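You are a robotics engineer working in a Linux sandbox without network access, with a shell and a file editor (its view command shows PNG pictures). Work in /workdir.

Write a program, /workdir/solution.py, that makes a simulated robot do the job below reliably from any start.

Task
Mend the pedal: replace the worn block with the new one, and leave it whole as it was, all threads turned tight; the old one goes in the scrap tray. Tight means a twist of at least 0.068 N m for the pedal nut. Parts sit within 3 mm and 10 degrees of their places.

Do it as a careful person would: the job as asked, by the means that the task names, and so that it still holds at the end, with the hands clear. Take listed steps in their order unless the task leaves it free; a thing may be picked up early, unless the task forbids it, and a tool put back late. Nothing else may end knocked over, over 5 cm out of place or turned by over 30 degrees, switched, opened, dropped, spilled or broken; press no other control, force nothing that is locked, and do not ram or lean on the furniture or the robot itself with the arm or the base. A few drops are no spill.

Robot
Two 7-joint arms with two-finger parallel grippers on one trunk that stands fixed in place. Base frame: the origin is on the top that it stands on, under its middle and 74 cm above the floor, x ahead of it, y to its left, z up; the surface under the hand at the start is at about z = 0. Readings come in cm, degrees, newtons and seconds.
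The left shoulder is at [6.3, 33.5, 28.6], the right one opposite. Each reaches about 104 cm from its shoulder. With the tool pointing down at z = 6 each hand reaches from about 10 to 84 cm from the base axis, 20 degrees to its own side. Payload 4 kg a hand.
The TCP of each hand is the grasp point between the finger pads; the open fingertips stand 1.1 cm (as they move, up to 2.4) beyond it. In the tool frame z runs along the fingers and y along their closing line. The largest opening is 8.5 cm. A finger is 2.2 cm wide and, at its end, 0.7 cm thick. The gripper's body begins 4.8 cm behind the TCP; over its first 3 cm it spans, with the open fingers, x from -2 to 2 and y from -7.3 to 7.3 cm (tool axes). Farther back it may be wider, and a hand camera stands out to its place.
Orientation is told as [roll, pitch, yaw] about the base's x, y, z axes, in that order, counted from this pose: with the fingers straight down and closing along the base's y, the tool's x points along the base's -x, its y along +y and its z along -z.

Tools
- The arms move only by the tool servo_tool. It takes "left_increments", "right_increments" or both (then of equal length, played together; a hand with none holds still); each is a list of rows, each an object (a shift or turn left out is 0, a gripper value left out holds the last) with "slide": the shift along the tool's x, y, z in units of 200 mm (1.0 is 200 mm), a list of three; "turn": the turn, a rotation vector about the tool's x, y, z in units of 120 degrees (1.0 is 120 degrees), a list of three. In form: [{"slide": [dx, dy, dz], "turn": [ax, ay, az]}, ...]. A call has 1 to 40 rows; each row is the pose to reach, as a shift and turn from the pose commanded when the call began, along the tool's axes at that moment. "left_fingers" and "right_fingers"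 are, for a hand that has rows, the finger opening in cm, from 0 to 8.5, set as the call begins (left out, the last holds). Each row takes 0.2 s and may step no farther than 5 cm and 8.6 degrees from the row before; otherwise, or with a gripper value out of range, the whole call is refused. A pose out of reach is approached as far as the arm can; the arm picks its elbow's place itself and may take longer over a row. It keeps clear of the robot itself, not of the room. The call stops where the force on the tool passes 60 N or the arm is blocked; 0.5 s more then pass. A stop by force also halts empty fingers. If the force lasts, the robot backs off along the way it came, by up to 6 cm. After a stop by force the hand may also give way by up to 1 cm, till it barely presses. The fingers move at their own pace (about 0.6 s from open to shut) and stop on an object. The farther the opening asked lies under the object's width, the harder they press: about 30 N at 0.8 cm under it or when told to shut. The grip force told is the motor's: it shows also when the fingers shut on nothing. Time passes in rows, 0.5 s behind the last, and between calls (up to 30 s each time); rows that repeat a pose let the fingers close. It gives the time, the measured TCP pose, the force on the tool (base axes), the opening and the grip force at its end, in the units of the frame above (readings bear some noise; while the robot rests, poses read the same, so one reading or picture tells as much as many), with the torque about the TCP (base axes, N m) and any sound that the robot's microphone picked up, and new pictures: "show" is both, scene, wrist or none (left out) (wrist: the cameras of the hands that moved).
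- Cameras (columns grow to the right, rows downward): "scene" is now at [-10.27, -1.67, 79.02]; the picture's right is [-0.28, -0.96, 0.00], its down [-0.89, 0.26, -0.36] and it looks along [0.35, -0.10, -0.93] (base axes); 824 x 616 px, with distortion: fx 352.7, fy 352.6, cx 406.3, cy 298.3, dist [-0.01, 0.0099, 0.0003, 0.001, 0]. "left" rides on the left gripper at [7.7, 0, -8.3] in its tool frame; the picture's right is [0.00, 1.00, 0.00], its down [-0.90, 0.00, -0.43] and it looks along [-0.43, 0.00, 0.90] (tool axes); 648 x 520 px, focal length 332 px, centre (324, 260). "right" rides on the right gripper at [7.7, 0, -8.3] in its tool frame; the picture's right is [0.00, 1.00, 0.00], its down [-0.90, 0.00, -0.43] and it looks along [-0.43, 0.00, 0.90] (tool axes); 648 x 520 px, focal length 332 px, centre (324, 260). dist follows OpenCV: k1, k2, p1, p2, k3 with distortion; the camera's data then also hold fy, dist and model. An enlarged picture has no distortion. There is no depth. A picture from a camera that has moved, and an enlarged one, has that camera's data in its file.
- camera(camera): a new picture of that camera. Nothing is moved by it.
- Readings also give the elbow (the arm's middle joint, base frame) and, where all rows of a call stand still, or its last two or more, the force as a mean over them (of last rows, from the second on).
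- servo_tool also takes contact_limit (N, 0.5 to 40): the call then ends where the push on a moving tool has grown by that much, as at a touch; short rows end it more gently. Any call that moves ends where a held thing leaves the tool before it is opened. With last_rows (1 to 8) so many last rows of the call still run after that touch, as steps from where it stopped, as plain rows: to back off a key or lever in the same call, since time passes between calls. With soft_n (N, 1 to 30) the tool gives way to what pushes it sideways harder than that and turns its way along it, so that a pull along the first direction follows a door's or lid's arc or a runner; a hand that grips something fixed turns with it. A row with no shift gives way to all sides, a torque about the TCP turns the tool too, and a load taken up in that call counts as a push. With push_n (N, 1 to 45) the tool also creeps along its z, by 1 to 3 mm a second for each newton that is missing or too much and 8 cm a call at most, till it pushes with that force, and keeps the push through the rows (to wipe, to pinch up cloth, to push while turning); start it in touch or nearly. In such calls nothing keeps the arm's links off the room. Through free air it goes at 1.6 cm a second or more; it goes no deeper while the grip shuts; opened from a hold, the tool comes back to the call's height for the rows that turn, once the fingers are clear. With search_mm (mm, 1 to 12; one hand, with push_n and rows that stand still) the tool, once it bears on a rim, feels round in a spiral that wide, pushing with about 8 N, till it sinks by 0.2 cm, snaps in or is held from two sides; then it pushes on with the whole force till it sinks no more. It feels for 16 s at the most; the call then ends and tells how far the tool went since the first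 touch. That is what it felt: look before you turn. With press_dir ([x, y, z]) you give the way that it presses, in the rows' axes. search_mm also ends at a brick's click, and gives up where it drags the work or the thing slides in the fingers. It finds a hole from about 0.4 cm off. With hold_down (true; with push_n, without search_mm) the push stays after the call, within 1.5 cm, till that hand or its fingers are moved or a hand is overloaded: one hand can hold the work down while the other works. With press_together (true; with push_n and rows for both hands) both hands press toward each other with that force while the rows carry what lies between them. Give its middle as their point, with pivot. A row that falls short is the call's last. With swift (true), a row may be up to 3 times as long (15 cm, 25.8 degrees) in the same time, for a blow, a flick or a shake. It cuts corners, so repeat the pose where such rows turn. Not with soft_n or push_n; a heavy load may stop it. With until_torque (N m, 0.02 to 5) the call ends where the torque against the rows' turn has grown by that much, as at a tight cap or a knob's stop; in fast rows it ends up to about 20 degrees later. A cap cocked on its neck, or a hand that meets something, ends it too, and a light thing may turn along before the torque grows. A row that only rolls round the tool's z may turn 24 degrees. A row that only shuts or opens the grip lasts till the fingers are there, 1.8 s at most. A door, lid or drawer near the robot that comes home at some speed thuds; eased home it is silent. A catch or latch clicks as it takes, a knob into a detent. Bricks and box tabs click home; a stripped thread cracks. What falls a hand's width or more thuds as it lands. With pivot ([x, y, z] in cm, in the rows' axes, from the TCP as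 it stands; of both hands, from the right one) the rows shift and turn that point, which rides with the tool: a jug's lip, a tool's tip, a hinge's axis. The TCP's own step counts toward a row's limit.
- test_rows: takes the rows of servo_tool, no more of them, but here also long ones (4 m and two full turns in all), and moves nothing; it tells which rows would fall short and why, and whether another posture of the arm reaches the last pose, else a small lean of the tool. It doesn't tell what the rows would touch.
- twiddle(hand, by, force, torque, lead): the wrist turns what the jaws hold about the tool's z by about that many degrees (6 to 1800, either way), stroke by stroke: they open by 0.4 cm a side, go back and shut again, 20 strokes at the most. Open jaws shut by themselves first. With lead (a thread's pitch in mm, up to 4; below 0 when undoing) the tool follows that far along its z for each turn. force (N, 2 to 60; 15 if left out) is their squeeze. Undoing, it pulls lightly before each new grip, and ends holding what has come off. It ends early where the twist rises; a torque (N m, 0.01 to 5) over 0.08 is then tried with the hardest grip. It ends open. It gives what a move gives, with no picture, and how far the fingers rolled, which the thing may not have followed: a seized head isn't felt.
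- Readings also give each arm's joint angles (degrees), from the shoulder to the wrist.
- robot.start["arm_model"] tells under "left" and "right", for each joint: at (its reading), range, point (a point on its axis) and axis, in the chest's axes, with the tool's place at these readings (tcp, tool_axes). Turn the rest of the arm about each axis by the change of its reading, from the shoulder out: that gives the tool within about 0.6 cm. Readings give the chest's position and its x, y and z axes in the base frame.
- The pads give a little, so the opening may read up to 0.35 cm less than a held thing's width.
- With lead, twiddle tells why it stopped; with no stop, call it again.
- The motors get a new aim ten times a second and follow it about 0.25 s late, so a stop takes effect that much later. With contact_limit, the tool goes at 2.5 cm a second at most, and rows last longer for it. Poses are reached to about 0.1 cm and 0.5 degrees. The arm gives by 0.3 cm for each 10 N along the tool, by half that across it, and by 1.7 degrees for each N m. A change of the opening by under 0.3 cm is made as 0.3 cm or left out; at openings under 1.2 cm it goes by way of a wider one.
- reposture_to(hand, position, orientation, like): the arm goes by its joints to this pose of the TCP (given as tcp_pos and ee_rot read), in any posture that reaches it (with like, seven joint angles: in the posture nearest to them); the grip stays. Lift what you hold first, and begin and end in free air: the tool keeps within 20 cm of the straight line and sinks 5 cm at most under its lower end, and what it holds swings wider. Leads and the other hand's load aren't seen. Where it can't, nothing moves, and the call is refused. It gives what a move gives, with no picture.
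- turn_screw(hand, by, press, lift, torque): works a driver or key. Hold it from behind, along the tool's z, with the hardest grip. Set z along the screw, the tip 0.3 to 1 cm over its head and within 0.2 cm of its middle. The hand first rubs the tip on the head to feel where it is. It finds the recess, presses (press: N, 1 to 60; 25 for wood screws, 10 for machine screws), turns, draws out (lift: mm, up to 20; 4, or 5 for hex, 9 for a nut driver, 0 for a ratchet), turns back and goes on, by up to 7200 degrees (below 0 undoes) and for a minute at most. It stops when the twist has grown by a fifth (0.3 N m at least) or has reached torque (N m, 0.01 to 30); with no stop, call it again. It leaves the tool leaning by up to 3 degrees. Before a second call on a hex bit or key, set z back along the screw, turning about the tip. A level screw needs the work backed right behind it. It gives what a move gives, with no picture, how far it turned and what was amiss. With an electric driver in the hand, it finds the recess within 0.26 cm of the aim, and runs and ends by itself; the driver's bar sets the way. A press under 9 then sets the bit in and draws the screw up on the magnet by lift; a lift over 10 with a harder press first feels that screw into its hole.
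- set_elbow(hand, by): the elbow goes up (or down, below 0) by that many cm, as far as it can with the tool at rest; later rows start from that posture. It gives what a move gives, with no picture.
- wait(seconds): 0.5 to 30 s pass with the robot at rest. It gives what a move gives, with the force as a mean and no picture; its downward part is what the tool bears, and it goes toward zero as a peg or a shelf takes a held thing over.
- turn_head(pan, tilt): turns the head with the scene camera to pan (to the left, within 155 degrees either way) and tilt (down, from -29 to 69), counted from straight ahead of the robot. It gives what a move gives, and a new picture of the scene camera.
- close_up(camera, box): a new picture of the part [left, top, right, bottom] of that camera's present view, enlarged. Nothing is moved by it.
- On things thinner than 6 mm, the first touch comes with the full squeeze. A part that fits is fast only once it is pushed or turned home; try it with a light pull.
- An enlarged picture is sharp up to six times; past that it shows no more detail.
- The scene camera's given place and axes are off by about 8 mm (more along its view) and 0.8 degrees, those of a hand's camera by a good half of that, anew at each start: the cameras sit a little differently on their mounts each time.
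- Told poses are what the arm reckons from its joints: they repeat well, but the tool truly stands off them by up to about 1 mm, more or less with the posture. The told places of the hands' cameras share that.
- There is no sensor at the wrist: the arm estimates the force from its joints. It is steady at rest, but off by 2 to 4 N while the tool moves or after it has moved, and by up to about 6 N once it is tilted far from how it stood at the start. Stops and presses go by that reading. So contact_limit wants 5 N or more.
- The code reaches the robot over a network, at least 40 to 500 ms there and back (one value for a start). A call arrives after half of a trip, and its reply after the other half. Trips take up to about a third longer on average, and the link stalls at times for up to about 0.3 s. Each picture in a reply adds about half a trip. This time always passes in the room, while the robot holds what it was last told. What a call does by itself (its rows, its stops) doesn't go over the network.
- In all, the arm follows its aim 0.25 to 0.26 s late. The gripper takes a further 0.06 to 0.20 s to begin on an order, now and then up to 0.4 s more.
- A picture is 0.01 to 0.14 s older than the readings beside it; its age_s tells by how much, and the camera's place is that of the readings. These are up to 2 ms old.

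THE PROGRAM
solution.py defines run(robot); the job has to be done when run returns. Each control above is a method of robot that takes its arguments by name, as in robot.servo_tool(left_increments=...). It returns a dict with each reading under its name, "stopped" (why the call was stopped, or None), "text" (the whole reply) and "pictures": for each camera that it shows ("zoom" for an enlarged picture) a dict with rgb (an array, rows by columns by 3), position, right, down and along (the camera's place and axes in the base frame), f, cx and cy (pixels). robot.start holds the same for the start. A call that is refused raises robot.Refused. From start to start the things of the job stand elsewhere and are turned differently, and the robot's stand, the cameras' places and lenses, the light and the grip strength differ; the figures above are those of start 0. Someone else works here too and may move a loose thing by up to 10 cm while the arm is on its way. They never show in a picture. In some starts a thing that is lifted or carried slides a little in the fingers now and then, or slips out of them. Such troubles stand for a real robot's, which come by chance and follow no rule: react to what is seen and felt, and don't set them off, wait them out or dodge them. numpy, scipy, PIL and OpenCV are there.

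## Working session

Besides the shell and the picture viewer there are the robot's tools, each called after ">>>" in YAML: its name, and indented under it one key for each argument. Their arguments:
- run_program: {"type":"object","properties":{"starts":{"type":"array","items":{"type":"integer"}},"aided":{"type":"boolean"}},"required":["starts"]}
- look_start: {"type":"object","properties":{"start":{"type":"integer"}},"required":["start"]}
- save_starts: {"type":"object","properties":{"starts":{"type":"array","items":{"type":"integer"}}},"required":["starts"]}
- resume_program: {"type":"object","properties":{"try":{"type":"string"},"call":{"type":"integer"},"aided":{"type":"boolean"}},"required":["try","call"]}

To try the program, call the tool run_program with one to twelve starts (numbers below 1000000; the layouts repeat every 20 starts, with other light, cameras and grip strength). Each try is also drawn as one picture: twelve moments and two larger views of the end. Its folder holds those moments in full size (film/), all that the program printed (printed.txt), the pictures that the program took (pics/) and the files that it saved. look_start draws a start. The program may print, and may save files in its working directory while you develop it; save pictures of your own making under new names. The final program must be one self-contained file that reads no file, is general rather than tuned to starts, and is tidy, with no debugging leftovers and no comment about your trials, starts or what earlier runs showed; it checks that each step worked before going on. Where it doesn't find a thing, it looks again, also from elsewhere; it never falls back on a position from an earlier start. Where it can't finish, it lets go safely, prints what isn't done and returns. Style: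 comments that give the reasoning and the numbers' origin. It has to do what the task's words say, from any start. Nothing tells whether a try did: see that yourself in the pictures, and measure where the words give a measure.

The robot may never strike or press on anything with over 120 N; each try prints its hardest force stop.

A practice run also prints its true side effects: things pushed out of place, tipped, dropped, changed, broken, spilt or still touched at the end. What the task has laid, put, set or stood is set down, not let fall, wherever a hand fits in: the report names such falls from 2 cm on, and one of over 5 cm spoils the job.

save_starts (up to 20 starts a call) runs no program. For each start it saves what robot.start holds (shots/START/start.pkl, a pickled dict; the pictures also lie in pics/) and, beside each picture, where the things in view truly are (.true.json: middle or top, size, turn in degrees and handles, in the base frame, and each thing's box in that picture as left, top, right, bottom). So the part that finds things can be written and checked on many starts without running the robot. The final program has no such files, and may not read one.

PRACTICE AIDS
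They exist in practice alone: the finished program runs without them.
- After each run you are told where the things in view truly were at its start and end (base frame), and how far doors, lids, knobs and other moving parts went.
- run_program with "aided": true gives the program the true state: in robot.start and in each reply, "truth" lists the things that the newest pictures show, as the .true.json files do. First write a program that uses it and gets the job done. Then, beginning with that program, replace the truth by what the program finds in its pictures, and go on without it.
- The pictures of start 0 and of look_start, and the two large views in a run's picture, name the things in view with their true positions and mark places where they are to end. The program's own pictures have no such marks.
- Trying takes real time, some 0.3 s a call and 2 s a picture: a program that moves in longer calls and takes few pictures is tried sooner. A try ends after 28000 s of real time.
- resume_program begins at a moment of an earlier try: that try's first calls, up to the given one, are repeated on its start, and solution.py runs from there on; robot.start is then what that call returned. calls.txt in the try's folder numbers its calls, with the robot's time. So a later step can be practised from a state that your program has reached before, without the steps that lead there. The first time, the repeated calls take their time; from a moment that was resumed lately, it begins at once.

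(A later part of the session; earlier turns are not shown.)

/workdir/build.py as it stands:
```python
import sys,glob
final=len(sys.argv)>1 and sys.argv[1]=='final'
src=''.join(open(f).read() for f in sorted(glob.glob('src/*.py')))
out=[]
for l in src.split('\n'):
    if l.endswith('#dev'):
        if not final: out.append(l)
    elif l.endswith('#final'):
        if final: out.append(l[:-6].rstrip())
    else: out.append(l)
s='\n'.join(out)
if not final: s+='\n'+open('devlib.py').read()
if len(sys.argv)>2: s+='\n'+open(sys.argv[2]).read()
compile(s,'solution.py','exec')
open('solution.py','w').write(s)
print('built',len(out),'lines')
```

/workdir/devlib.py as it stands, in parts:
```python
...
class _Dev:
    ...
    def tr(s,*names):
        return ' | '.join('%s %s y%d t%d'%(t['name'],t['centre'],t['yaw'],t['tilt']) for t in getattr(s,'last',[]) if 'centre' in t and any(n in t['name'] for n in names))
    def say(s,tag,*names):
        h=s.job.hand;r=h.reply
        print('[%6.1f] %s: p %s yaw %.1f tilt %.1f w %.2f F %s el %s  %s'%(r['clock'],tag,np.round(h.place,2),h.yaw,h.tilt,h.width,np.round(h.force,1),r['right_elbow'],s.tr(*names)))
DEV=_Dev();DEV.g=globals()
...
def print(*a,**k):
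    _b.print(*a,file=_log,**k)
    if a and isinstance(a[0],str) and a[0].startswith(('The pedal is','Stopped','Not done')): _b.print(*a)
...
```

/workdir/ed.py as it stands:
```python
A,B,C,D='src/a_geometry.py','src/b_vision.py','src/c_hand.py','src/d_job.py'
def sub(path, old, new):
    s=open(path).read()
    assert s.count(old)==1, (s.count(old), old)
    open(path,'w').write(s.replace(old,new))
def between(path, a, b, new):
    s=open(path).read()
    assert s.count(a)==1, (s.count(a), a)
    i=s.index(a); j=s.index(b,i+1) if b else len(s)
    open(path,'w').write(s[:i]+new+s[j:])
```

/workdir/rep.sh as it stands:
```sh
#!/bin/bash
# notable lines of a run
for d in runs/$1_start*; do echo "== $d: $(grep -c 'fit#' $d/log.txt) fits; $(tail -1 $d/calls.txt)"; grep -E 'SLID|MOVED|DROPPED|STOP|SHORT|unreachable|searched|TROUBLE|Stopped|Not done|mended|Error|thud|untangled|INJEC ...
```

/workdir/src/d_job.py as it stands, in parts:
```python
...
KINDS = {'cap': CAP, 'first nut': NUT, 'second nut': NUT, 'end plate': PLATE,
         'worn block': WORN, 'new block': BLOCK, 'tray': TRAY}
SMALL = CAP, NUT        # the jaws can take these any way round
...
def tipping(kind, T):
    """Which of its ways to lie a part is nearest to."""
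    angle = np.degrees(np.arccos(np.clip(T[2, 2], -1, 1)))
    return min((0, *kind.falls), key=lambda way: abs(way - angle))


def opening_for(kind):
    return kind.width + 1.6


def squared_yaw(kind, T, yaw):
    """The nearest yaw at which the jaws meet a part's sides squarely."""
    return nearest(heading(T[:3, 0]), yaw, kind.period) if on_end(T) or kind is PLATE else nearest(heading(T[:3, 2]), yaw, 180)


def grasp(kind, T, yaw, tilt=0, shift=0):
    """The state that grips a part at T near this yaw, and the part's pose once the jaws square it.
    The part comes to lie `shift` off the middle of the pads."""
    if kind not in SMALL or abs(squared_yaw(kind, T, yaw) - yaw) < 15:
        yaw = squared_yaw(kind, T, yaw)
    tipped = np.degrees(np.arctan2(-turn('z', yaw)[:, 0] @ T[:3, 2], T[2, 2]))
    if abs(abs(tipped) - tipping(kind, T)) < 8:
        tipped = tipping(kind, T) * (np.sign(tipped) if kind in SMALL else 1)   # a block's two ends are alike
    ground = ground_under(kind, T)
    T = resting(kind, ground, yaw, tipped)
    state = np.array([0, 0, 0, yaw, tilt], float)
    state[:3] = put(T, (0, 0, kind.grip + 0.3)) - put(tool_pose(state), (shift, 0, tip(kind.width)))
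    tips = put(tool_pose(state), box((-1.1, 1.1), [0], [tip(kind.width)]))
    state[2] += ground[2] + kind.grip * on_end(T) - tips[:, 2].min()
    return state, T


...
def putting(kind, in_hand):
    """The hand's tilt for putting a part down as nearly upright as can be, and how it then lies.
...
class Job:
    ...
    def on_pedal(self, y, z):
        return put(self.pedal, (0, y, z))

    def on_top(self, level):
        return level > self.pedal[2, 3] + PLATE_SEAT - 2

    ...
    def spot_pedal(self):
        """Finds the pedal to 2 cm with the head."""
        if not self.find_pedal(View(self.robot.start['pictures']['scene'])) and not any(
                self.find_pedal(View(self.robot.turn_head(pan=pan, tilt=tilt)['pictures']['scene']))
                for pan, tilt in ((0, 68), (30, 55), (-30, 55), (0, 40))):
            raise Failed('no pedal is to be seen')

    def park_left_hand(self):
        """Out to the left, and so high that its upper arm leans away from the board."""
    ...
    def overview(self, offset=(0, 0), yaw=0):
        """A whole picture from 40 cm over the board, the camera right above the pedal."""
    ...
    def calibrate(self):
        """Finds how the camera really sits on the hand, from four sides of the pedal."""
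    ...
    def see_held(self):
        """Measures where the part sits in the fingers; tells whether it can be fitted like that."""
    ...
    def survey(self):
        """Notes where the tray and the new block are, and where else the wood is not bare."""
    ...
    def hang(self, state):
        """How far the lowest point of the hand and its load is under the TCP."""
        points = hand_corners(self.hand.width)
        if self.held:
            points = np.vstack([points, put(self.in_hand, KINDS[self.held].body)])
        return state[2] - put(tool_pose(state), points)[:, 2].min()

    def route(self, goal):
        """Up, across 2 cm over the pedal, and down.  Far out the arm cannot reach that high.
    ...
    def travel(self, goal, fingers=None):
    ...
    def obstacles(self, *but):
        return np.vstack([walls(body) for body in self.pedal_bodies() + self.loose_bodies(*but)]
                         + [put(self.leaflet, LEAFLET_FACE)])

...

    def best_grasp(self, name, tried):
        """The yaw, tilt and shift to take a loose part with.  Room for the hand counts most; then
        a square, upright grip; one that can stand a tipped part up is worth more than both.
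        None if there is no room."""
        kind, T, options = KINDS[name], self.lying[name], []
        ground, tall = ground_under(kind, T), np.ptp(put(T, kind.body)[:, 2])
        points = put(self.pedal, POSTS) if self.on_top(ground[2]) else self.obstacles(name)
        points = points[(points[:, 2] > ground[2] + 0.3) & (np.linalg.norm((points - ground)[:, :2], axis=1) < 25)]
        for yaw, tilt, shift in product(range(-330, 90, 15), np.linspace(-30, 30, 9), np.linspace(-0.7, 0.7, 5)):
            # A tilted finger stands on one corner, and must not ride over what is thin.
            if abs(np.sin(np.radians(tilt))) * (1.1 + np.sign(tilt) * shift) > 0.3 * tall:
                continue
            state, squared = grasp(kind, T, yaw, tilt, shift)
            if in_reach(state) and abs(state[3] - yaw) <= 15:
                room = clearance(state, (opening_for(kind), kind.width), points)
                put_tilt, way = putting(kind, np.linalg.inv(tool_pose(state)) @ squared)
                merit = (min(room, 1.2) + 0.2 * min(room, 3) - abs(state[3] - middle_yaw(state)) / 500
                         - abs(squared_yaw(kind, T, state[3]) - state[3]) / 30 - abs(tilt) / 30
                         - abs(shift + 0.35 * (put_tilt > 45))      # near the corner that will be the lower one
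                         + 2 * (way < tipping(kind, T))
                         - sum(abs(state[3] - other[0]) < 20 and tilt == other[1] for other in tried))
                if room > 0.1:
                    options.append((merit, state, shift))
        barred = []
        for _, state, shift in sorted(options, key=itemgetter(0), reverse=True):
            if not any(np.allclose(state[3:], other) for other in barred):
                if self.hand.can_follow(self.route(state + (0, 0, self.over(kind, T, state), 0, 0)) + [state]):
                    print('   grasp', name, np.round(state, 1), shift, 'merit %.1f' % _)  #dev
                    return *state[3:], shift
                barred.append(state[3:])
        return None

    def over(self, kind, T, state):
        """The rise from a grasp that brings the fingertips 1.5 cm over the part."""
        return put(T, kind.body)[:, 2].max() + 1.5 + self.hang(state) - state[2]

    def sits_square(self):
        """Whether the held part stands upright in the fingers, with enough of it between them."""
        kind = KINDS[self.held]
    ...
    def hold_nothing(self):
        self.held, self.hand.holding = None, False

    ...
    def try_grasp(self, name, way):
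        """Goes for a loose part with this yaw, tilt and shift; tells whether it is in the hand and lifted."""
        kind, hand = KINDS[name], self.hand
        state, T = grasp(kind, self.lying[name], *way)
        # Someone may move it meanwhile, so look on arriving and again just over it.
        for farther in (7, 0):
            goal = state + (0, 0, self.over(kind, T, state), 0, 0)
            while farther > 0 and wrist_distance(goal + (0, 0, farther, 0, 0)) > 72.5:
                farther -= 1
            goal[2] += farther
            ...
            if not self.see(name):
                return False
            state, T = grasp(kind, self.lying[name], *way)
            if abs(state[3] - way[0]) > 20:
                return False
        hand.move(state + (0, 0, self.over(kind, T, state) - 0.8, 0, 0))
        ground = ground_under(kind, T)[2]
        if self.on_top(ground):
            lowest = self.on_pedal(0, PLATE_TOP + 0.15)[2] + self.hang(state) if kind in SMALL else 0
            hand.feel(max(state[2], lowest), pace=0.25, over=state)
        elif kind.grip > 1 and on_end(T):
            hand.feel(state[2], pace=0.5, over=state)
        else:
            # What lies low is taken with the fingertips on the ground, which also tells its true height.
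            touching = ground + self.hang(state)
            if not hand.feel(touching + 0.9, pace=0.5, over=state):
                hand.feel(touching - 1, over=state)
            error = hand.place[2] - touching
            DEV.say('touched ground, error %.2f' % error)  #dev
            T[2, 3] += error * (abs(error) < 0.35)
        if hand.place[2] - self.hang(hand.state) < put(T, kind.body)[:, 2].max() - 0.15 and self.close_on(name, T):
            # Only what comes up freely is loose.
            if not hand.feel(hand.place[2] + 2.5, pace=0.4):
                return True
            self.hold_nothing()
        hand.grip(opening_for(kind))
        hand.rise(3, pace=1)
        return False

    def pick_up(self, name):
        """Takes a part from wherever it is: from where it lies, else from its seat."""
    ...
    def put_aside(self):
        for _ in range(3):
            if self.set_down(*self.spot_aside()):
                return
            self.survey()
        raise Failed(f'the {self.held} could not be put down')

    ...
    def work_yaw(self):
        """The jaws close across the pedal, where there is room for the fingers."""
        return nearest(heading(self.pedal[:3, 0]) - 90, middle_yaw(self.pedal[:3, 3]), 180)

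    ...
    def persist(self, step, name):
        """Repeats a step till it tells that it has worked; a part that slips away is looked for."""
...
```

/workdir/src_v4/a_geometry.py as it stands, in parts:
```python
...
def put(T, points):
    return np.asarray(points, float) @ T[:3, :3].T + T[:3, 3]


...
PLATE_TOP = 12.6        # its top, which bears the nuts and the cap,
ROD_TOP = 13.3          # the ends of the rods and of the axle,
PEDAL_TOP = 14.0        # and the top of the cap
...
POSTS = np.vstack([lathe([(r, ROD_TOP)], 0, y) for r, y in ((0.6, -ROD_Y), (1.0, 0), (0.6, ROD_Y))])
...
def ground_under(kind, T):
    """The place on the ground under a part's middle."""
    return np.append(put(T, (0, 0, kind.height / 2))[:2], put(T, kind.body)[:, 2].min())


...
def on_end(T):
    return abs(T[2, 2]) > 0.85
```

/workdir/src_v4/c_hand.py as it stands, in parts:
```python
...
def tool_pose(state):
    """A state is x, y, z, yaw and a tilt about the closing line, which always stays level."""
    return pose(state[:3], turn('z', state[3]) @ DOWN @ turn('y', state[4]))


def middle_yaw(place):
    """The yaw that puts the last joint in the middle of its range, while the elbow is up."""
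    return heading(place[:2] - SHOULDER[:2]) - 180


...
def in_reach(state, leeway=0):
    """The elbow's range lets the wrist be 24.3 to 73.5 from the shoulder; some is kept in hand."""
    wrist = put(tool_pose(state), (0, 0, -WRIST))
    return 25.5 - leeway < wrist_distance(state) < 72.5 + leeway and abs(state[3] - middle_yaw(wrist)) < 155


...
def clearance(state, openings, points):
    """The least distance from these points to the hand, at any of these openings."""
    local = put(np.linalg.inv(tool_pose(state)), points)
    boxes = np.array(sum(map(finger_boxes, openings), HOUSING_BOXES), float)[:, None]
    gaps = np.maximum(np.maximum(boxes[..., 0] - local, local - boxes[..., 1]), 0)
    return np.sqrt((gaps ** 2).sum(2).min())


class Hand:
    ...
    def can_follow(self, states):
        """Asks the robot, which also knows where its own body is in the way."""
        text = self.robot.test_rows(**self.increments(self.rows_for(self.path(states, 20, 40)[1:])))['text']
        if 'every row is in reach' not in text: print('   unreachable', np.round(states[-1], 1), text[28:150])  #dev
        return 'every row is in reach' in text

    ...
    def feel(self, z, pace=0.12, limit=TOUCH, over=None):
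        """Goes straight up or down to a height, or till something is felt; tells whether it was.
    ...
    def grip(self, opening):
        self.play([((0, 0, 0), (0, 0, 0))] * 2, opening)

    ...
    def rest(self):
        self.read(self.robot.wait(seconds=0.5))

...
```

```bash
cd /workdir && ./rep.sh 033 210 30
```

```text
== runs/033_start11: 42 fits; 105 216.5 s camera
[ 197.4] REGAINED first nut pedal nut foot~[0.11 0.01 2.65] t0 (hand tilt -0): p [23.5   4.69 18.99] yaw -0.2 tilt -0.2 w 1.01 F [ 0.8  0.1 -1.2] el [27.29, -23.4, 63.61]  
INJECT 0 first nut share 0.00 from [ 23.1   4.6  19.  -89.9   0. ] -> pedal nut [23.5, 11.3, 14.0] y-90 t0 | pedal nut [23.6, 6.4, 14.0] y-158 t90 | pedal [23.5  8. ]
   TROUBLE make_room <- pick_up <- regain <- persist <run_path>.Failed: there is no room to grasp the first nut
   TROUBLE make_room <- pick_up <- regain <- persist <run_path>.Failed: there is no room to grasp the first nut
   TROUBLE make_room <- pick_up <- regain <- persist <run_path>.Failed: there is no room to grasp the first nut
   TROUBLE make_room <- pick_up <- regain <- persist <- run <run_path>.Failed: there is no room to grasp the first nut
Stopped there is no room to grasp the first nut
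== runs/033_start13: 111 fits; 328 547.4 s camera
[ 200.8] REGAINED first nut pedal nut foot~[0.05 0.02 2.56] t0 (hand tilt -0): p [28.5   4.75 18.9 ] yaw -60.1 tilt -0.1 w 1.01 F [-1.8  0.1 -1.4] el [26.9, -23.4, 63.8]  
   HEARD ['heard: thud']
INJECT 0 first nut share 1.00 from [ 31.3 -18.5  12.  -90.    0. ] -> pedal nut [28.5, 11.3, 14.0] y-90 t0 | pedal nut [31.4, -18.5, 0.6] y-120 t0 | pedal [28.5  8.1]
[ 230.1] REGAINED first nut pedal nut foot~[-0.06  0.03  2.47] t0 (hand tilt 0): p [ 31.47 -18.44   4.91] yaw -89.5 tilt 0.1 w 1.01 F [-1.3 -0.5 -0.5] el [27.69, -30.8, 64.6]  
   HEARD ['heard: thud']
INJECT 1 first nut share 0.15 from [ 30.    1.1  18.8 -89.8   0. ] -> pedal nut [28.5, 11.3, 14.0] y-90 t0 | pedal nut [30.0, 1.1, 1.5] y-116 t0 | pedal [28.5  8.1]
   SLID first nut [ 0.15 -0.01  2.18] t0 -> [0.22 0.   2.16] t22 at 277.4 (held 9.8 s)
   SLID first nut [ 0.03 -0.01  2.01] t0 -> [-0.05  0.02  2.03] t7 at 315.3 (held 7.7 s)
[ 340.0] REGAINED first nut pedal nut foot~[-0.02  0.03  2.4 ] t0 (hand tilt 0): p [33.97 19.12  5.74] yaw -90.5 tilt 0.1 w 1.01 F [-4.4 -0.1 -1.4] el [23.3, -4.62, 54.41]  
   HEARD ['heard: thud']
INJECT 2 first nut share 0.40 from [  30.    -6.    18.8 -101.9    0. ] -> pedal nut [28.5, 11.3, 14.0] y-90 t0 | pedal nut [30.1, -6.3, 1.9] y48 t0 | pedal [28.5  8.1]
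   SLID first nut [ 0.13 -0.06  2.02] t1 -> [ 0.1  -0.04  2.03] t6 at 376.4 (held 5.8 s)
[ 399.8] REGAINED first nut pedal nut foot~[-0.05 -0.02  2.47] t0 (hand tilt -0): p [ 31.25 -20.07   4.9 ] yaw -122.0 tilt -0.2 w 1.01 F [-3.3  1.8 -2.7] el [23.09, -23.9, 65.9]  
INJECT 3 first nut share 0.00 from [ 29.2   3.9  18.8 -89.8   0. ] -> pedal nut [28.5, 11.3, 14.0] y-90 t0 | pedal nut [29.2, 4.1, 14.0] y61 t0 | pedal [28.5  8.1]
[ 459.8] REGAINED first nut pedal nut foot~[-0.04  0.    2.44] t0 (hand tilt -0): p [29.04 28.02  5.78] yaw -152.0 tilt -0.0 w 1.01 F [-2.1 -0.4 -2.2] el [18.82, 1.21, 49.6]  
   HEARD ['heard: thud']
INJECT 4 first nut share 0.40 from [  29.5   -6.6   18.8 -113.9    0. ] -> pedal nut [28.5, 11.3, 14.0] y-90 t0 | pedal nut [29.6, -6.7, 1.9] y96 t0 | pedal [28.5  8.1]
   SLIDSEEN first nut [-1.22  0.04  3.55] rot [  0.  -18.9  -0.3] q 0.84 after 0.61 pedal nut foot~[-0.08 -0.01  2.41] t1 (hand tilt -0)
[ 523.9] REGAINED first nut pedal nut foot~[0.01 0.04 2.36] t1 (hand tilt -0): p [ 34.02 -24.06   4.9 ] yaw -209.7 tilt -0.1 w 1.01 F [-1.8 -0.1 -2.4] el [24.5, -26.0, 65.71]  
== runs/033_start8: 77 fits; 236 448.5 s camera
[ 209.3] REGAINED first nut pedal nut foot~[0.06 0.04 2.48] t0 (hand tilt 0): p [33.49 -0.27 19.01] yaw -60.1 tilt 0.0 w 1.00 F [-0.4 -0.4 -2.6] el [27.49, -27.58, 64.29]  
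   HEARD ['heard: thud']
INJECT 0 first nut share 0.70 from [ 33.1  20.6  18.9 -90.    0. ] -> pedal nut [33.5, 6.3, 14.0] y-90 t0 | pedal nut [33.1, 21.6, 1.5] y72 t0 | pedal [33.5  3. ]
[ 245.8] REGAINED first nut pedal nut foot~[-0.   -0.02  2.44] t0 (hand tilt 0): p [33.09 21.59  5.78] yaw -198.3 tilt 0.2 w 1.00 F [ 0.6  0.1 -1.5] el [23.99, -3.7, 52.8]  
   HEARD ['heard: thud']
INJECT 1 first nut share 0.00 from [ 33.5  -0.6  18.8 -90.1   0. ] -> pedal nut [33.5, 6.3, 14.0] y-90 t0 | pedal nut [35.7, -4.6, 1.4] y74 t90 | pedal [33.5  3. ]
   unreachable [  24.    -3.     3.1 -180.    59. ]  row 9 (row 9: the arm would meet the robot's body; short by 16.1 cm and 3.0 degrees; no clear posture reaches the last po
   unreachable [  24.1    0.     3.1 -180.    59. ]  row 8, 9 (row 8: the arm would meet the robot's body; short by 0.0 cm and 5.0 degrees; no clear posture reaches the last 
   unreachable [  24.1    7.     3.1 -180.    59. ]  row 8 (row 8: the arm would meet the robot's body; short by 8.5 cm and 0.0 degrees; no clear posture reaches the last pos
[ 299.9] SHORT of [  23.3    7.     6.6 -150.    59. ]: p [23.39  7.    8.08] yaw -150.3 tilt 59.2 w 1.00 F [ 1.7 -0.4 -0.4] el [20.09, 2.19, 46.9]  
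[ 300.9] SHORT of [  23.3    7.     6.6 -150.    59. ]: p [23.37  7.02  7.81] yaw -150.3 tilt 59.0 w 1.00 F [ 2.3 -0.4 -0.2] el [20.5, 2.29, 46.31]  
   TROUBLE move <- travel <- set_down <- put_aside <- regain <- persist <run_path>.Failed: the arm did not get where it was sent
   unreachable [  24.    -3.     3.1 -180.    59. ]  row 6, 7 (row 6: the arm would meet the robot's body; short by 0.0 cm and 3.0 degrees; no clear posture reaches the last 
   unreachable [  24.1    0.     3.1 -180.    59. ]  row 5, 6 (row 5: the arm would meet the robot's body; short by 0.0 cm and 5.0 degrees; no clear posture reaches the last 
   unreachable [  24.1    7.     3.1 -180.    59. ]  row 6 (row 6: the arm would meet the robot's body; short by 9.5 cm and 0.0 degrees; no clear posture reaches the last pos
   unreachable [  23.3    7.     3.1 -150.    59. ]  row 1 (row 1: the arm would meet the robot's body; short by 4.4 cm and 0.0 degrees; another posture of the arm reaches th
[ 357.0] REGAINED first nut pedal nut foot~[0.09 0.06 2.43] t0 (hand tilt 0): p [24.75 -0.9   5.77] yaw -29.5 tilt 0.0 w 1.00 F [-0.2  1.2 -2.7] el [31.0, -20.89, 60.22]  
   HEARD ['heard: thud']
INJECT 2 first nut share 1.00 from [ 31.5  29.9  14.3 -90.    0. ] -> pedal nut [33.5, 6.3, 14.0] y-90 t0 | pedal nut [31.5, 29.9, 0.6] y120 t0 | pedal [33.5  3. ]
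[ 392.1] REGAINED first nut pedal nut foot~[-0.   -0.03  2.42] t0 (hand tilt -0): p [31.53 29.81  4.85] yaw -90.9 tilt -0.3 w 1.00 F [ 0.4 -0.5 -2.5] el [27.0, -0.01, 44.1]  
   HEARD ['heard: thud']
INJECT 3 first nut share 1.00 from [ 31.6  29.6  15.5 -90.    0. ] -> pedal nut [33.5, 6.3, 14.0] y-90 t0 | pedal nut [31.6, 29.5, 0.6] y109 t0 | pedal [33.5  3. ]
[ 425.6] REGAINED first nut pedal nut foot~[-0.03  0.02  2.47] t1 (hand tilt -0): p [31.58 29.53  4.9 ] yaw -100.4 tilt -0.0 w 1.00 F [ 1.1 -0.6 -1.4] el [26.61, -0.1, 44.99]  
INJECT 4 first nut share 0.00 from [ 33.1   0.1  18.8 -90.1   0. ] -> pedal nut [33.5, 6.3, 14.0] y-90 t0 | pedal nut [33.0, 1.1, 14.0] y121 t0 | pedal [33.5  3. ]
   TROUBLE make_room <- pick_up <- regain <- persist <run_path>.Failed: there is no room to grasp the first nut
   TROUBLE make_room <- pick_up <- regain <- persist <run_path>.Failed: there is no room to grasp the first nut
   TROUBLE make_room <- pick_up <- regain <- persist <run_path>.Failed: there is no room to grasp the first nut
   TROUBLE make_room <- pick_up <- regain <- persist <- run <run_path>.Failed: there is no room to grasp the first nut
Stopped there is no room to grasp the first nut
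```

```bash
cd /workdir && python3 - <<'E'
from ed import *
sub(D,'''def grasp(kind, T, yaw, tilt=0, shift=0):
    """The state that grips a part at T near this yaw, and the part's pose once the jaws square it.
    The part comes to lie `shift` off the middle of the pads."""''','''def grasp(kind, T, yaw, tilt=0, shift=0, lift=0):
    """The state that grips a part at T near this yaw, and the part's pose once the jaws square it.
    The part comes to lie `shift` off the middle of the pads, and `lift` lower than usual."""''')
sub(D,"state[2] += ground[2] + kind.grip * on_end(T) - tips[:, 2].min()","state[2] += ground[2] + kind.grip * on_end(T) + lift - tips[:, 2].min()")
between(D,'    def best_grasp(self, name, tried):','    def over(self, kind, T, state):','''    def best_grasp(self, name, tried):
        """The yaw, tilt, shift and lift to take a loose part with.  Room for the hand counts most;
        then a square, upright grip; one that can stand a tipped part up is worth more than both.
        None if there is no room."""
        kind, T, options = KINDS[name], self.lying[name], []
        ground, tall = ground_under(kind, T), np.ptp(put(T, kind.body)[:, 2])
        points, lifts = self.obstacles(name), [0]
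        if self.on_top(ground[2]):
            # The fingertips stay off the plate; where they don't fit between the posts, over those.
            points = put(self.pedal, POSTS)
            if kind in SMALL:
                lifts = [max(self.on_pedal(0, z + 0.11)[2] - ground[2] - kind.grip * on_end(T), 0) for z in (PLATE_TOP, ROD_TOP)]
        points = points[(points[:, 2] > ground[2] + 0.3) & (np.linalg.norm((points - ground)[:, :2], axis=1) < 25)]
        for yaw, tilt, shift, lift in product(range(-330, 90, 15), np.linspace(-30, 30, 9), np.linspace(-0.7, 0.7, 5), lifts):
            # A tilted finger stands on one corner, and must not ride over what is thin.
            if abs(np.sin(np.radians(tilt))) * (1.1 + np.sign(tilt) * shift) > 0.3 * max(tall - lift, 0):
                continue
            state, squared = grasp(kind, T, yaw, tilt, shift, lift)
            if in_reach(state) and abs(state[3] - yaw) <= 15:
                room = clearance(state, (opening_for(kind), kind.width), points)
                put_tilt, way = putting(kind, np.linalg.inv(tool_pose(state)) @ squared)
                merit = (min(room, 1.2) + 0.2 * min(room, 3) - abs(state[3] - middle_yaw(state)) / 500
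                         - abs(squared_yaw(kind, T, state[3]) - state[3]) / 30 - abs(tilt) / 30 - 3 * lift
                         - abs(shift + 0.35 * (put_tilt > 45))      # near the corner that will be the lower one
                         + 2 * (way < tipping(kind, T))
                         - sum(abs(state[3] - other[0]) < 20 and tilt == other[1] for other in tried))
                if room > 0.1:
                    options.append((merit, state, shift, lift))
        barred = []
        for _, state, shift, lift in sorted(options, key=itemgetter(0), reverse=True):
            if not any(np.allclose(state[3:], other) for other in barred):
                if self.hand.can_follow(self.route(state + (0, 0, self.over(kind, T, state), 0, 0)) + [state]):
                    print('   grasp', name, np.round(state, 1), shift, lift, 'merit %.1f' % _)  #dev
                    return *state[3:], shift, lift
                barred.append(state[3:])
        return None

''')
sub(D,'''            lowest = self.on_pedal(0, PLATE_TOP + 0.15)[2] + self.hang(state) if kind in SMALL else 0
            hand.feel(max(state[2], lowest), pace=0.25, over=state)
''','''            hand.feel(state[2], pace=0.25, over=state)
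''')
sub(D,"put(T, kind.body)[:, 2].max() - 0.15 and self.close_on","put(T, kind.body)[:, 2].max() - 0.1 and self.close_on")
sub(D,'Goes for a loose part with this yaw, tilt and shift; tells','Goes for a loose part in this way; tells')
E
cat > /tmp/x.py <<'E'
def run(robot):
    job = Job(robot); hand = job.hand
    job.spot_pedal(); job.park_left_hand(); job.calibrate()
    rng = np.random.default_rng(int(abs(robot.start['right_tcp_pos'][0]) * 100))
    def regain(name):
        if not job.held: job.pick_up(name)
        if job.see_held(): return True
        job.put_aside(); return False
    try:
        job.persist(job.strip, 'cap')
        job.survey()
        name='first nut'
        for trial in range(4):
            job.persist(regain, name)
            DEV.say('REGAINED %s %s' % (name, DEV.held_truth()))
            seat = job.on_pedal(job.seats[name][0]*0.55, PEDAL_TOP + (1.5 if trial%2 else -0.3))
            state = np.array([*(seat[:2] + rng.normal(0, 0.25, 2)), seat[2], job.work_yaw(), 0])
            state[2] += job.hang(state)
            job.travel(state)
            job.hold_nothing()
            hand.grip(1.6)
            hand.rest(); hand.rest()
            DEV.got(robot.camera(camera='scene'))
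            print('INJECT %d %s from %s ->' % (trial, name, state.round(1)), DEV.tr(name.split()[-1]), '| pedal', job.pedal[:2, 3].round(1))
        job.persist(regain, name)
        DEV.say('REGAINED %s %s' % (name, DEV.held_truth()))
        job.put_aside(); job.overview()
        print('The pedal is fine')
    except (Failed, robot.Refused) as failure:
        DEV.trouble(); print('Stopped', failure); DEV.fail()
E
cp /tmp/x.py drop_top.py; python3 build.py dev /tmp/x.py
```

```text
built 1610 lines
```

>>> run_program:
  starts: [8,11]
  aided: true

```text
start 8: the program ran to its end; ended at 504 s after 280 calls; force stops 0; side effects: none; picture: runs/034_start8/film.png
truly, at the start (base frame, cm): rubber block middle [33.5, 6.3, 9.4], turned -90.0 degrees; new block middle [38.7, 19.0, 4.7], turned 76.0 degrees; end plate middle [33.5, 3.0, 13.3], turned -90.0 degrees; pedal nut middle [33.5, 6.3, 14.0], turned -90.0 degrees; pedal nut middle [33.5, -0.3, 14.0], turned -90.0 degrees; pedal cap middle [33.5, 3.0, 14.2], turned -90.0 degrees; worn block middle [33.5, -0.3, 9.4], turned -90.0 degrees; ped scrap top [33.0, -13.5, 1.3], turned -90.0 degrees; scrap tray middle [33.0, -13.5, 2.3], turned -90.0 degrees; pedal body middle [33.5, 3.0, 7.5], turned -90.0 degrees; pedal leaflet middle [56.0, 8.9, 13.3], turned -94.0 degrees; pedal board middle [33.0, 3.0, 0.8], turned -90.0 degrees
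truly, at the end (base frame, cm): rubber block middle [33.5, 6.3, 9.4], turned -90.0 degrees; new block middle [38.7, 19.0, 4.7], turned 76.0 degrees; end plate middle [33.5, 3.0, 13.3], turned -90.0 degrees; pedal nut middle [33.5, 6.3, 14.0], turned -90.0 degrees; pedal nut middle [34.6, 1.7, 14.0], turned 59.0 degrees; pedal cap middle [28.0, 21.1, 1.6], turned -120.0 degrees; worn block middle [33.5, -0.3, 9.4], turned -90.0 degrees; ped scrap top [33.0, -13.5, 1.3], turned -90.0 degrees; pedal body middle [33.5, 3.0, 7.5], turned -90.0 degrees; pedal board middle [33.0, 3.0, 0.8], turned -90.0 degrees; scrap tray middle [33.0, -13.5, 2.3], turned -90.0 degrees; pedal leaflet middle [56.0, 8.9, 13.3], turned -94.0 degrees
Stopped the first nut could not be picked up

start 11: the program ran to its end; ended at 579 s after 356 calls; force stops 0; side effects: none; picture: runs/034_start11/film.png
truly, at the start (base frame, cm): rubber block middle [23.5, 11.3, 9.4], turned -90.0 degrees; new block middle [31.2, 17.9, 4.7], turned 37.0 degrees; end plate middle [23.5, 8.0, 13.3], turned -90.0 degrees; pedal nut middle [23.5, 11.3, 14.0], turned -90.0 degrees; pedal nut middle [23.5, 4.7, 14.0], turned -90.0 degrees; pedal cap middle [23.5, 8.0, 14.2], turned -90.0 degrees; worn block middle [23.5, 4.7, 9.4], turned -90.0 degrees; ped scrap top [23.0, -8.5, 1.3], turned -90.0 degrees; pedal leaflet middle [51.1, 3.3, 13.3], turned -86.0 degrees; scrap tray middle [23.0, -8.5, 2.3], turned -90.0 degrees; pedal body middle [23.5, 8.0, 7.5], turned -90.0 degrees; pedal board middle [23.0, 8.0, 0.8], turned -90.0 degrees
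truly, at the end (base frame, cm): rubber block middle [23.5, 11.3, 9.4], turned -90.0 degrees; new block middle [31.2, 17.9, 4.7], turned 37.0 degrees; end plate middle [23.5, 8.0, 13.3], turned -90.0 degrees; pedal nut middle [23.5, 11.3, 14.0], turned -89.0 degrees; pedal nut middle [23.2, 6.5, 14.0], turned -180.0 degrees; pedal cap middle [24.0, 27.0, 1.6], turned -120.0 degrees; worn block middle [23.5, 4.7, 9.4], turned -90.0 degrees; ped scrap top [23.0, -8.5, 1.3], turned -90.0 degrees; pedal body middle [23.5, 8.0, 7.5], turned -90.0 degrees; pedal board middle [23.0, 8.0, 0.8], turned -90.0 degrees; scrap tray middle [23.0, -8.5, 2.3], turned -90.0 degrees; pedal leaflet middle [51.1, 3.3, 13.3], turned -86.0 degrees
Stopped the first nut could not be picked up
```

```bash
cd /workdir && for d in runs/034*; do echo == $d; grep -E 'SLID|DROPPED|STOP|SHORT|TROUBLE|Stopped|INJECT|REGAINED|grasp|closed on|set down' $d/log.txt | cut -c1-190; done
```

```text
== runs/034_start11
[  61.4] closed on cap: p [23.51  7.95 16.04] yaw -89.9 tilt 0.0 w 2.61 F [ 1.  -1.1  0.4] el [13.81, -15.2, 65.9]  
[  75.5] set down cap: p [23.95 26.94  3.42] yaw -120.1 tilt -0.1 w 2.61 F [ 0.7 -0.2 -0.7] el [14.81, 1.71, 50.69]  
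[ 197.2] REGAINED first nut pedal nut foot~[-0.03  0.03  2.5 ] t1 (hand tilt -0): p [23.46  4.78 18.93] yaw 0.5 tilt -0.3 w 1.01 F [ 1.8 -0.6  0.4] el [26.5, -23.0, 63.99]  
INJECT 0 first nut from [ 23.4   6.1  17.1 -89.9   0. ] -> pedal nut [23.5, 11.3, 14.0] y-90 t0 | pedal nut [23.5, 6.1, 14.0] y180 t0 | pedal [23.5  8. ]
   grasp first nut [ 23.4   5.5  16.3 -89.7  30. ] -0.7 0.145176270838558 merit -2.0
[ 220.7] closed on first nut: p [23.48  5.44 16.12] yaw -88.7 tilt 29.9 w 1.01 F [0.5 0.2 0.5] el [20.71, -29.0, 67.79]  
[ 238.2] set down first nut: p [22.91 33.33  2.63] yaw -90.0 tilt 29.9 w 1.01 F [2.5 0.6 2. ] el [24.69, -3.7, 52.3]  
   grasp first nut [ 22.9  34.    2.4 -90.9   0. ] 0.0 0 merit 1.8
[ 255.6] closed on first nut: p [22.99 34.02  2.4 ] yaw -93.0 tilt -0.4 w 1.01 F [ 1.6 -1.6  0.7] el [19.2, 4.4, 42.59]  
[ 257.6] REGAINED first nut pedal nut foot~[-0.01  0.    2.45] t0 (hand tilt -0): p [22.91 34.02  4.88] yaw -93.0 tilt -0.4 w 1.01 F [ 1.1 -1.3 -0.2] el [19.2, 4.01, 43.7]  
INJECT 1 first nut from [ 23.4   6.1  18.8 -89.9   0. ] -> pedal nut [23.5, 11.3, 14.0] y-90 t0 | pedal nut [23.5, 5.9, 14.0] y-178 t0 | pedal [23.5  8. ]
   grasp first nut [ 23.5   5.3  16.3 -87.4  30. ] -0.7 0.1556757078233577 merit -2.1
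[ 281.9] closed on first nut: p [23.55  5.28 16.19] yaw -86.9 tilt 30.2 w 1.01 F [ 0.2 -0.7  1.4] el [20.39, -29.0, 67.9]  
[ 300.5] set down first nut: p [31.58 33.4   2.68] yaw -120.0 tilt 30.1 w 1.01 F [1.7 0.9 1.2] el [16.6, -0.11, 52.58]  
   grasp first nut [  31.9   34.     2.4 -120.8    0. ] 0.0 0 merit 1.8
[ 317.1] closed on first nut: p [31.88 34.    2.41] yaw -121.0 tilt 0.0 w 1.01 F [3.1 0.9 1.1] el [21.91, 4.61, 38.6]  
[ 319.1] REGAINED first nut pedal nut foot~[ 0.02 -0.06  2.45] t0 (hand tilt 0): p [31.84 33.95  4.88] yaw -121.0 tilt 0.0 w 1.01 F [-0.2 -0.7  0.6] el [21.81, 4.41, 39.7]  
INJECT 2 first nut from [ 23.4   5.8  17.  -89.9   0. ] -> pedal nut [23.5, 11.3, 14.0] y-90 t0 | pedal nut [23.3, 5.8, 14.0] y-180 t0 | pedal [23.5  8. ]
   grasp first nut [ 23.2   5.8  16.7 -88.8   0. ] 0.0 0.8499846117165539 merit -2.5
   grasp first nut [  23.2    5.8   16.7 -150.1    0. ] 0.0 0.8471666990187661 merit -2.5
   grasp first nut [ 23.2   5.8  16.7 -29.3   0. ] 0.0 0.8442789310231156 merit -2.6
[ 361.9] closed on first nut: p [23.34  5.84 16.94] yaw -30.3 tilt 0.2 w 0.00 F [ 1.8 -0.7  3. ] el [19.71, -19.7, 66.12]  
   grasp first nut [  23.3    5.8   16.7 -209.8    0. ] 0.0 0.8780237168623657 merit -2.7
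[ 377.3] closed on first nut: p [23.23  6.15 16.92] yaw -209.4 tilt -0.0 w 0.00 F [1.8 0.1 9.2] el [11.82, -16.41, 66.79]  
   grasp first nut [23.2  6.  16.7 30.4  0. ] 0.0 1.1953265658760426 merit -3.7
   grasp first nut [  23.6    6.1   16.7 -255.     0. ] 0.0 1.2725146396834877 merit -4.5
   TROUBLE pick_up <- regain <- persist <run_path>.Failed: the first nut could not be picked up
   grasp first nut [ 23.3   6.3  16.7 -91.    0. ] 0.0 1.301396008539049 merit -3.8
   grasp first nut [  23.3    6.    16.7 -150.2    0. ] 0.0 0.840813940223196 merit -2.5
[ 435.9] closed on first nut: p [23.33  6.09 16.93] yaw -150.1 tilt 0.4 w 0.00 F [ 1.5 -0.1  3.8] el [14.6, -17.69, 66.78]  
   grasp first nut [ 23.3   6.   16.7 -30.2   0. ] 0.0 0.8766497823535975 merit -2.7
[ 449.2] closed on first nut: p [23.4   6.45 16.94] yaw -25.7 tilt 0.1 w 0.00 F [ 1.2 -0.8  3.6] el [21.08, -19.6, 65.51]  
   grasp first nut [  23.3    6.4   16.7 -205.5    0. ] 0.0 0.8987107783188932 merit -2.7
[ 464.6] closed on first nut: p [23.33  6.56 16.92] yaw -206.5 tilt -0.2 w 0.00 F [ 1.6 -0.8  3.9] el [12.7, -16.31, 66.62]  
   grasp first nut [23.3  6.5 16.7 33.5  0. ] 0.0 0.9216986477895688 merit -2.9
   grasp first nut [  23.3    6.5   16.7 -264.4    0. ] 0.0 0.8404615344647546 merit -2.7
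[ 494.9] closed on first nut: p [23.31  6.47 16.93] yaw -266.8 tilt -0.5 w 0.00 F [2.3 0.3 3.8] el [11.71, -16.23, 66.7]  
   TROUBLE pick_up <- regain <- persist <run_path>.Failed: the first nut could not be picked up
   grasp first nut [ 23.3   6.5  16.7 -87.    0. ] 0.0 0.8663151034298053 merit -2.5
[ 512.8] closed on first nut: p [23.08  6.53 16.93] yaw -91.6 tilt 0.0 w 0.00 F [ 0.9 -1.3  5.9] el [19.5, -19.0, 65.91]  
   grasp first nut [  23.1    6.4   16.7 -151.3    0. ] 0.0 1.0364229903574635 merit -3.1
   grasp first nut [ 23.1   6.5  16.7 -29.2   0. ] 0.0 0.8372843746919489 merit -2.5
[ 533.5] closed on first nut: p [23.22  6.58 16.94] yaw -28.1 tilt 0.2 w 0.00 F [ 0.6 -1.   3.6] el [22.58, -19.78, 64.91]  
   grasp first nut [  23.2    6.5   16.7 -208.4    0. ] 0.0 0.8761281280233 merit -2.7
[ 549.6] closed on first nut: p [23.16  6.61 16.95] yaw -208.7 tilt 0.1 w 0.00 F [ 0.9 -0.6  5.4] el [13.7, -16.92, 66.69]  
   grasp first nut [23.1  6.6 16.7 31.1  0. ] 0.0 1.0275095910026675 merit -3.2
   grasp first nut [  23.3    6.5   16.7 -120.     0. ] 0.0 0.9998018911151156 merit -3.9
   TROUBLE pick_up <- regain <- persist <run_path>.Failed: the first nut could not be picked up
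   TROUBLE pick_up <- regain <- persist <- run <run_path>.Failed: the first nut could not be picked up
Stopped the first nut could not be picked up
== runs/034_start8
[  53.3] closed on cap: p [33.49  2.97 15.94] yaw -90.2 tilt 0.1 w 2.60 F [ 1.4 -0.5 -0.3] el [23.6, -20.89, 64.8]  
[  68.9] set down cap: p [28.01 21.02  3.33] yaw -119.7 tilt -0.0 w 2.60 F [-1.   1.1 -0.9] el [23.22, -3.59, 53.29]  
[ 215.0] REGAINED first nut pedal nut foot~[ 0.02 -0.    2.63] t0 (hand tilt -0): p [33.51 -0.32 18.97] yaw -60.2 tilt -0.0 w 1.00 F [ 1.2  0.  -1.2] el [27.5, -27.6, 64.41]  
INJECT 0 first nut from [ 34.1   1.4  17.1 -90.2   0. ] -> pedal nut [33.5, 6.3, 14.0] y-90 t0 | pedal nut [34.0, 1.4, 14.0] y59 t0 | pedal [33.5  3. ]
   grasp first nut [  34.     1.4   16.7 -150.6    0. ] 0.0 0.8488443147309894 merit -2.5
[ 242.3] closed on first nut: p [34.01  1.42 16.94] yaw -149.9 tilt 0.2 w 0.00 F [ 0.6 -0.1  2.7] el [24.01, -22.9, 65.3]  
   grasp first nut [ 34.    1.4  16.7 -89.6   0. ] 0.0 0.8753138302565819 merit -2.6
[ 256.2] closed on first nut: p [34.07  1.42 16.93] yaw -88.4 tilt 0.0 w 0.00 F [ 0.7 -0.7  2.6] el [27.6, -24.99, 63.79]  
   grasp first nut [  34.     1.4   16.7 -208.6    0. ] 0.0 0.8970073401518572 merit -2.7
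   grasp first nut [ 33.8   1.6  16.7 -32.7   0. ] 0.0 1.2515077817108402 merit -3.8
   grasp first nut [  33.9    1.5   16.7 -272.7    0. ] 0.0 0.8463708792379556 merit -2.7
[ 303.3] closed on first nut: p [33.97  1.6  16.95] yaw -271.3 tilt -0.2 w 0.00 F [ 0.8 -0.5  3.1] el [13.19, -14.09, 65.51]  
   grasp first nut [ 34.    1.9  16.9 -91.6   7.5] -0.7 0.8854946161073283 merit -3.4
[ 320.6] closed on first nut: p [34.24  1.8  16.99] yaw -91.2 tilt 7.8 w 0.00 F [ 0.6 -0.4  3.1] el [19.7, -22.61, 67.0]  
   TROUBLE pick_up <- regain <- persist <run_path>.Failed: the first nut could not be picked up
   grasp first nut [  34.2    1.4   16.7 -151.1    0. ] 0.0 0.9259015922156912 merit -2.7
[ 337.0] closed on first nut: p [34.56  1.61 16.94] yaw -150.0 tilt 0.1 w 0.00 F [ 0.4 -0.6  3.2] el [18.39, -18.39, 66.1]  
   grasp first nut [ 34.5   1.6  16.7 -89.9   0. ] 0.0 0.9617057001370775 merit -2.8
   grasp first nut [  34.6    1.5   16.7 -210.5    0. ] 0.0 0.9783656817712565 merit -3.0
   grasp first nut [ 34.5   1.7  16.7 -31.    0. ] 0.0 1.0213520658166466 merit -3.1
   grasp first nut [  34.7    1.6   16.7 -269.2    0. ] 0.0 1.0571823367132271 merit -3.3
   grasp first nut [34.6  1.8 16.7 15.   0. ] 0.0 1.091535029552885 merit -4.0
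   TROUBLE pick_up <- regain <- persist <run_path>.Failed: the first nut could not be picked up
   grasp first nut [  34.8    1.7   16.7 -150.2    0. ] 0.0 1.1344333260342108 merit -3.3
   grasp first nut [ 34.4   1.6  16.7 -90.9   0. ] 0.0 1.1703563279062212 merit -3.5
   grasp first nut [  34.6    1.4   16.7 -210.4    0. ] 0.0 1.1751305380921178 merit -3.6
   grasp first nut [ 34.4   1.8  16.7 -30.4   0. ] 0.0 1.224942272245972 merit -3.7
   grasp first nut [  34.9    1.5   16.7 -267.6    0. ] 0.0 1.2618531332928296 merit -3.9
   grasp first nut [34.7  1.9 16.7 15.   0. ] 0.0 1.284931656689535 merit -4.5
   TROUBLE pick_up <- regain <- persist <run_path>.Failed: the first nut could not be picked up
   TROUBLE pick_up <- regain <- persist <- run <run_path>.Failed: the first nut could not be picked up
Stopped the first nut could not be picked up
```

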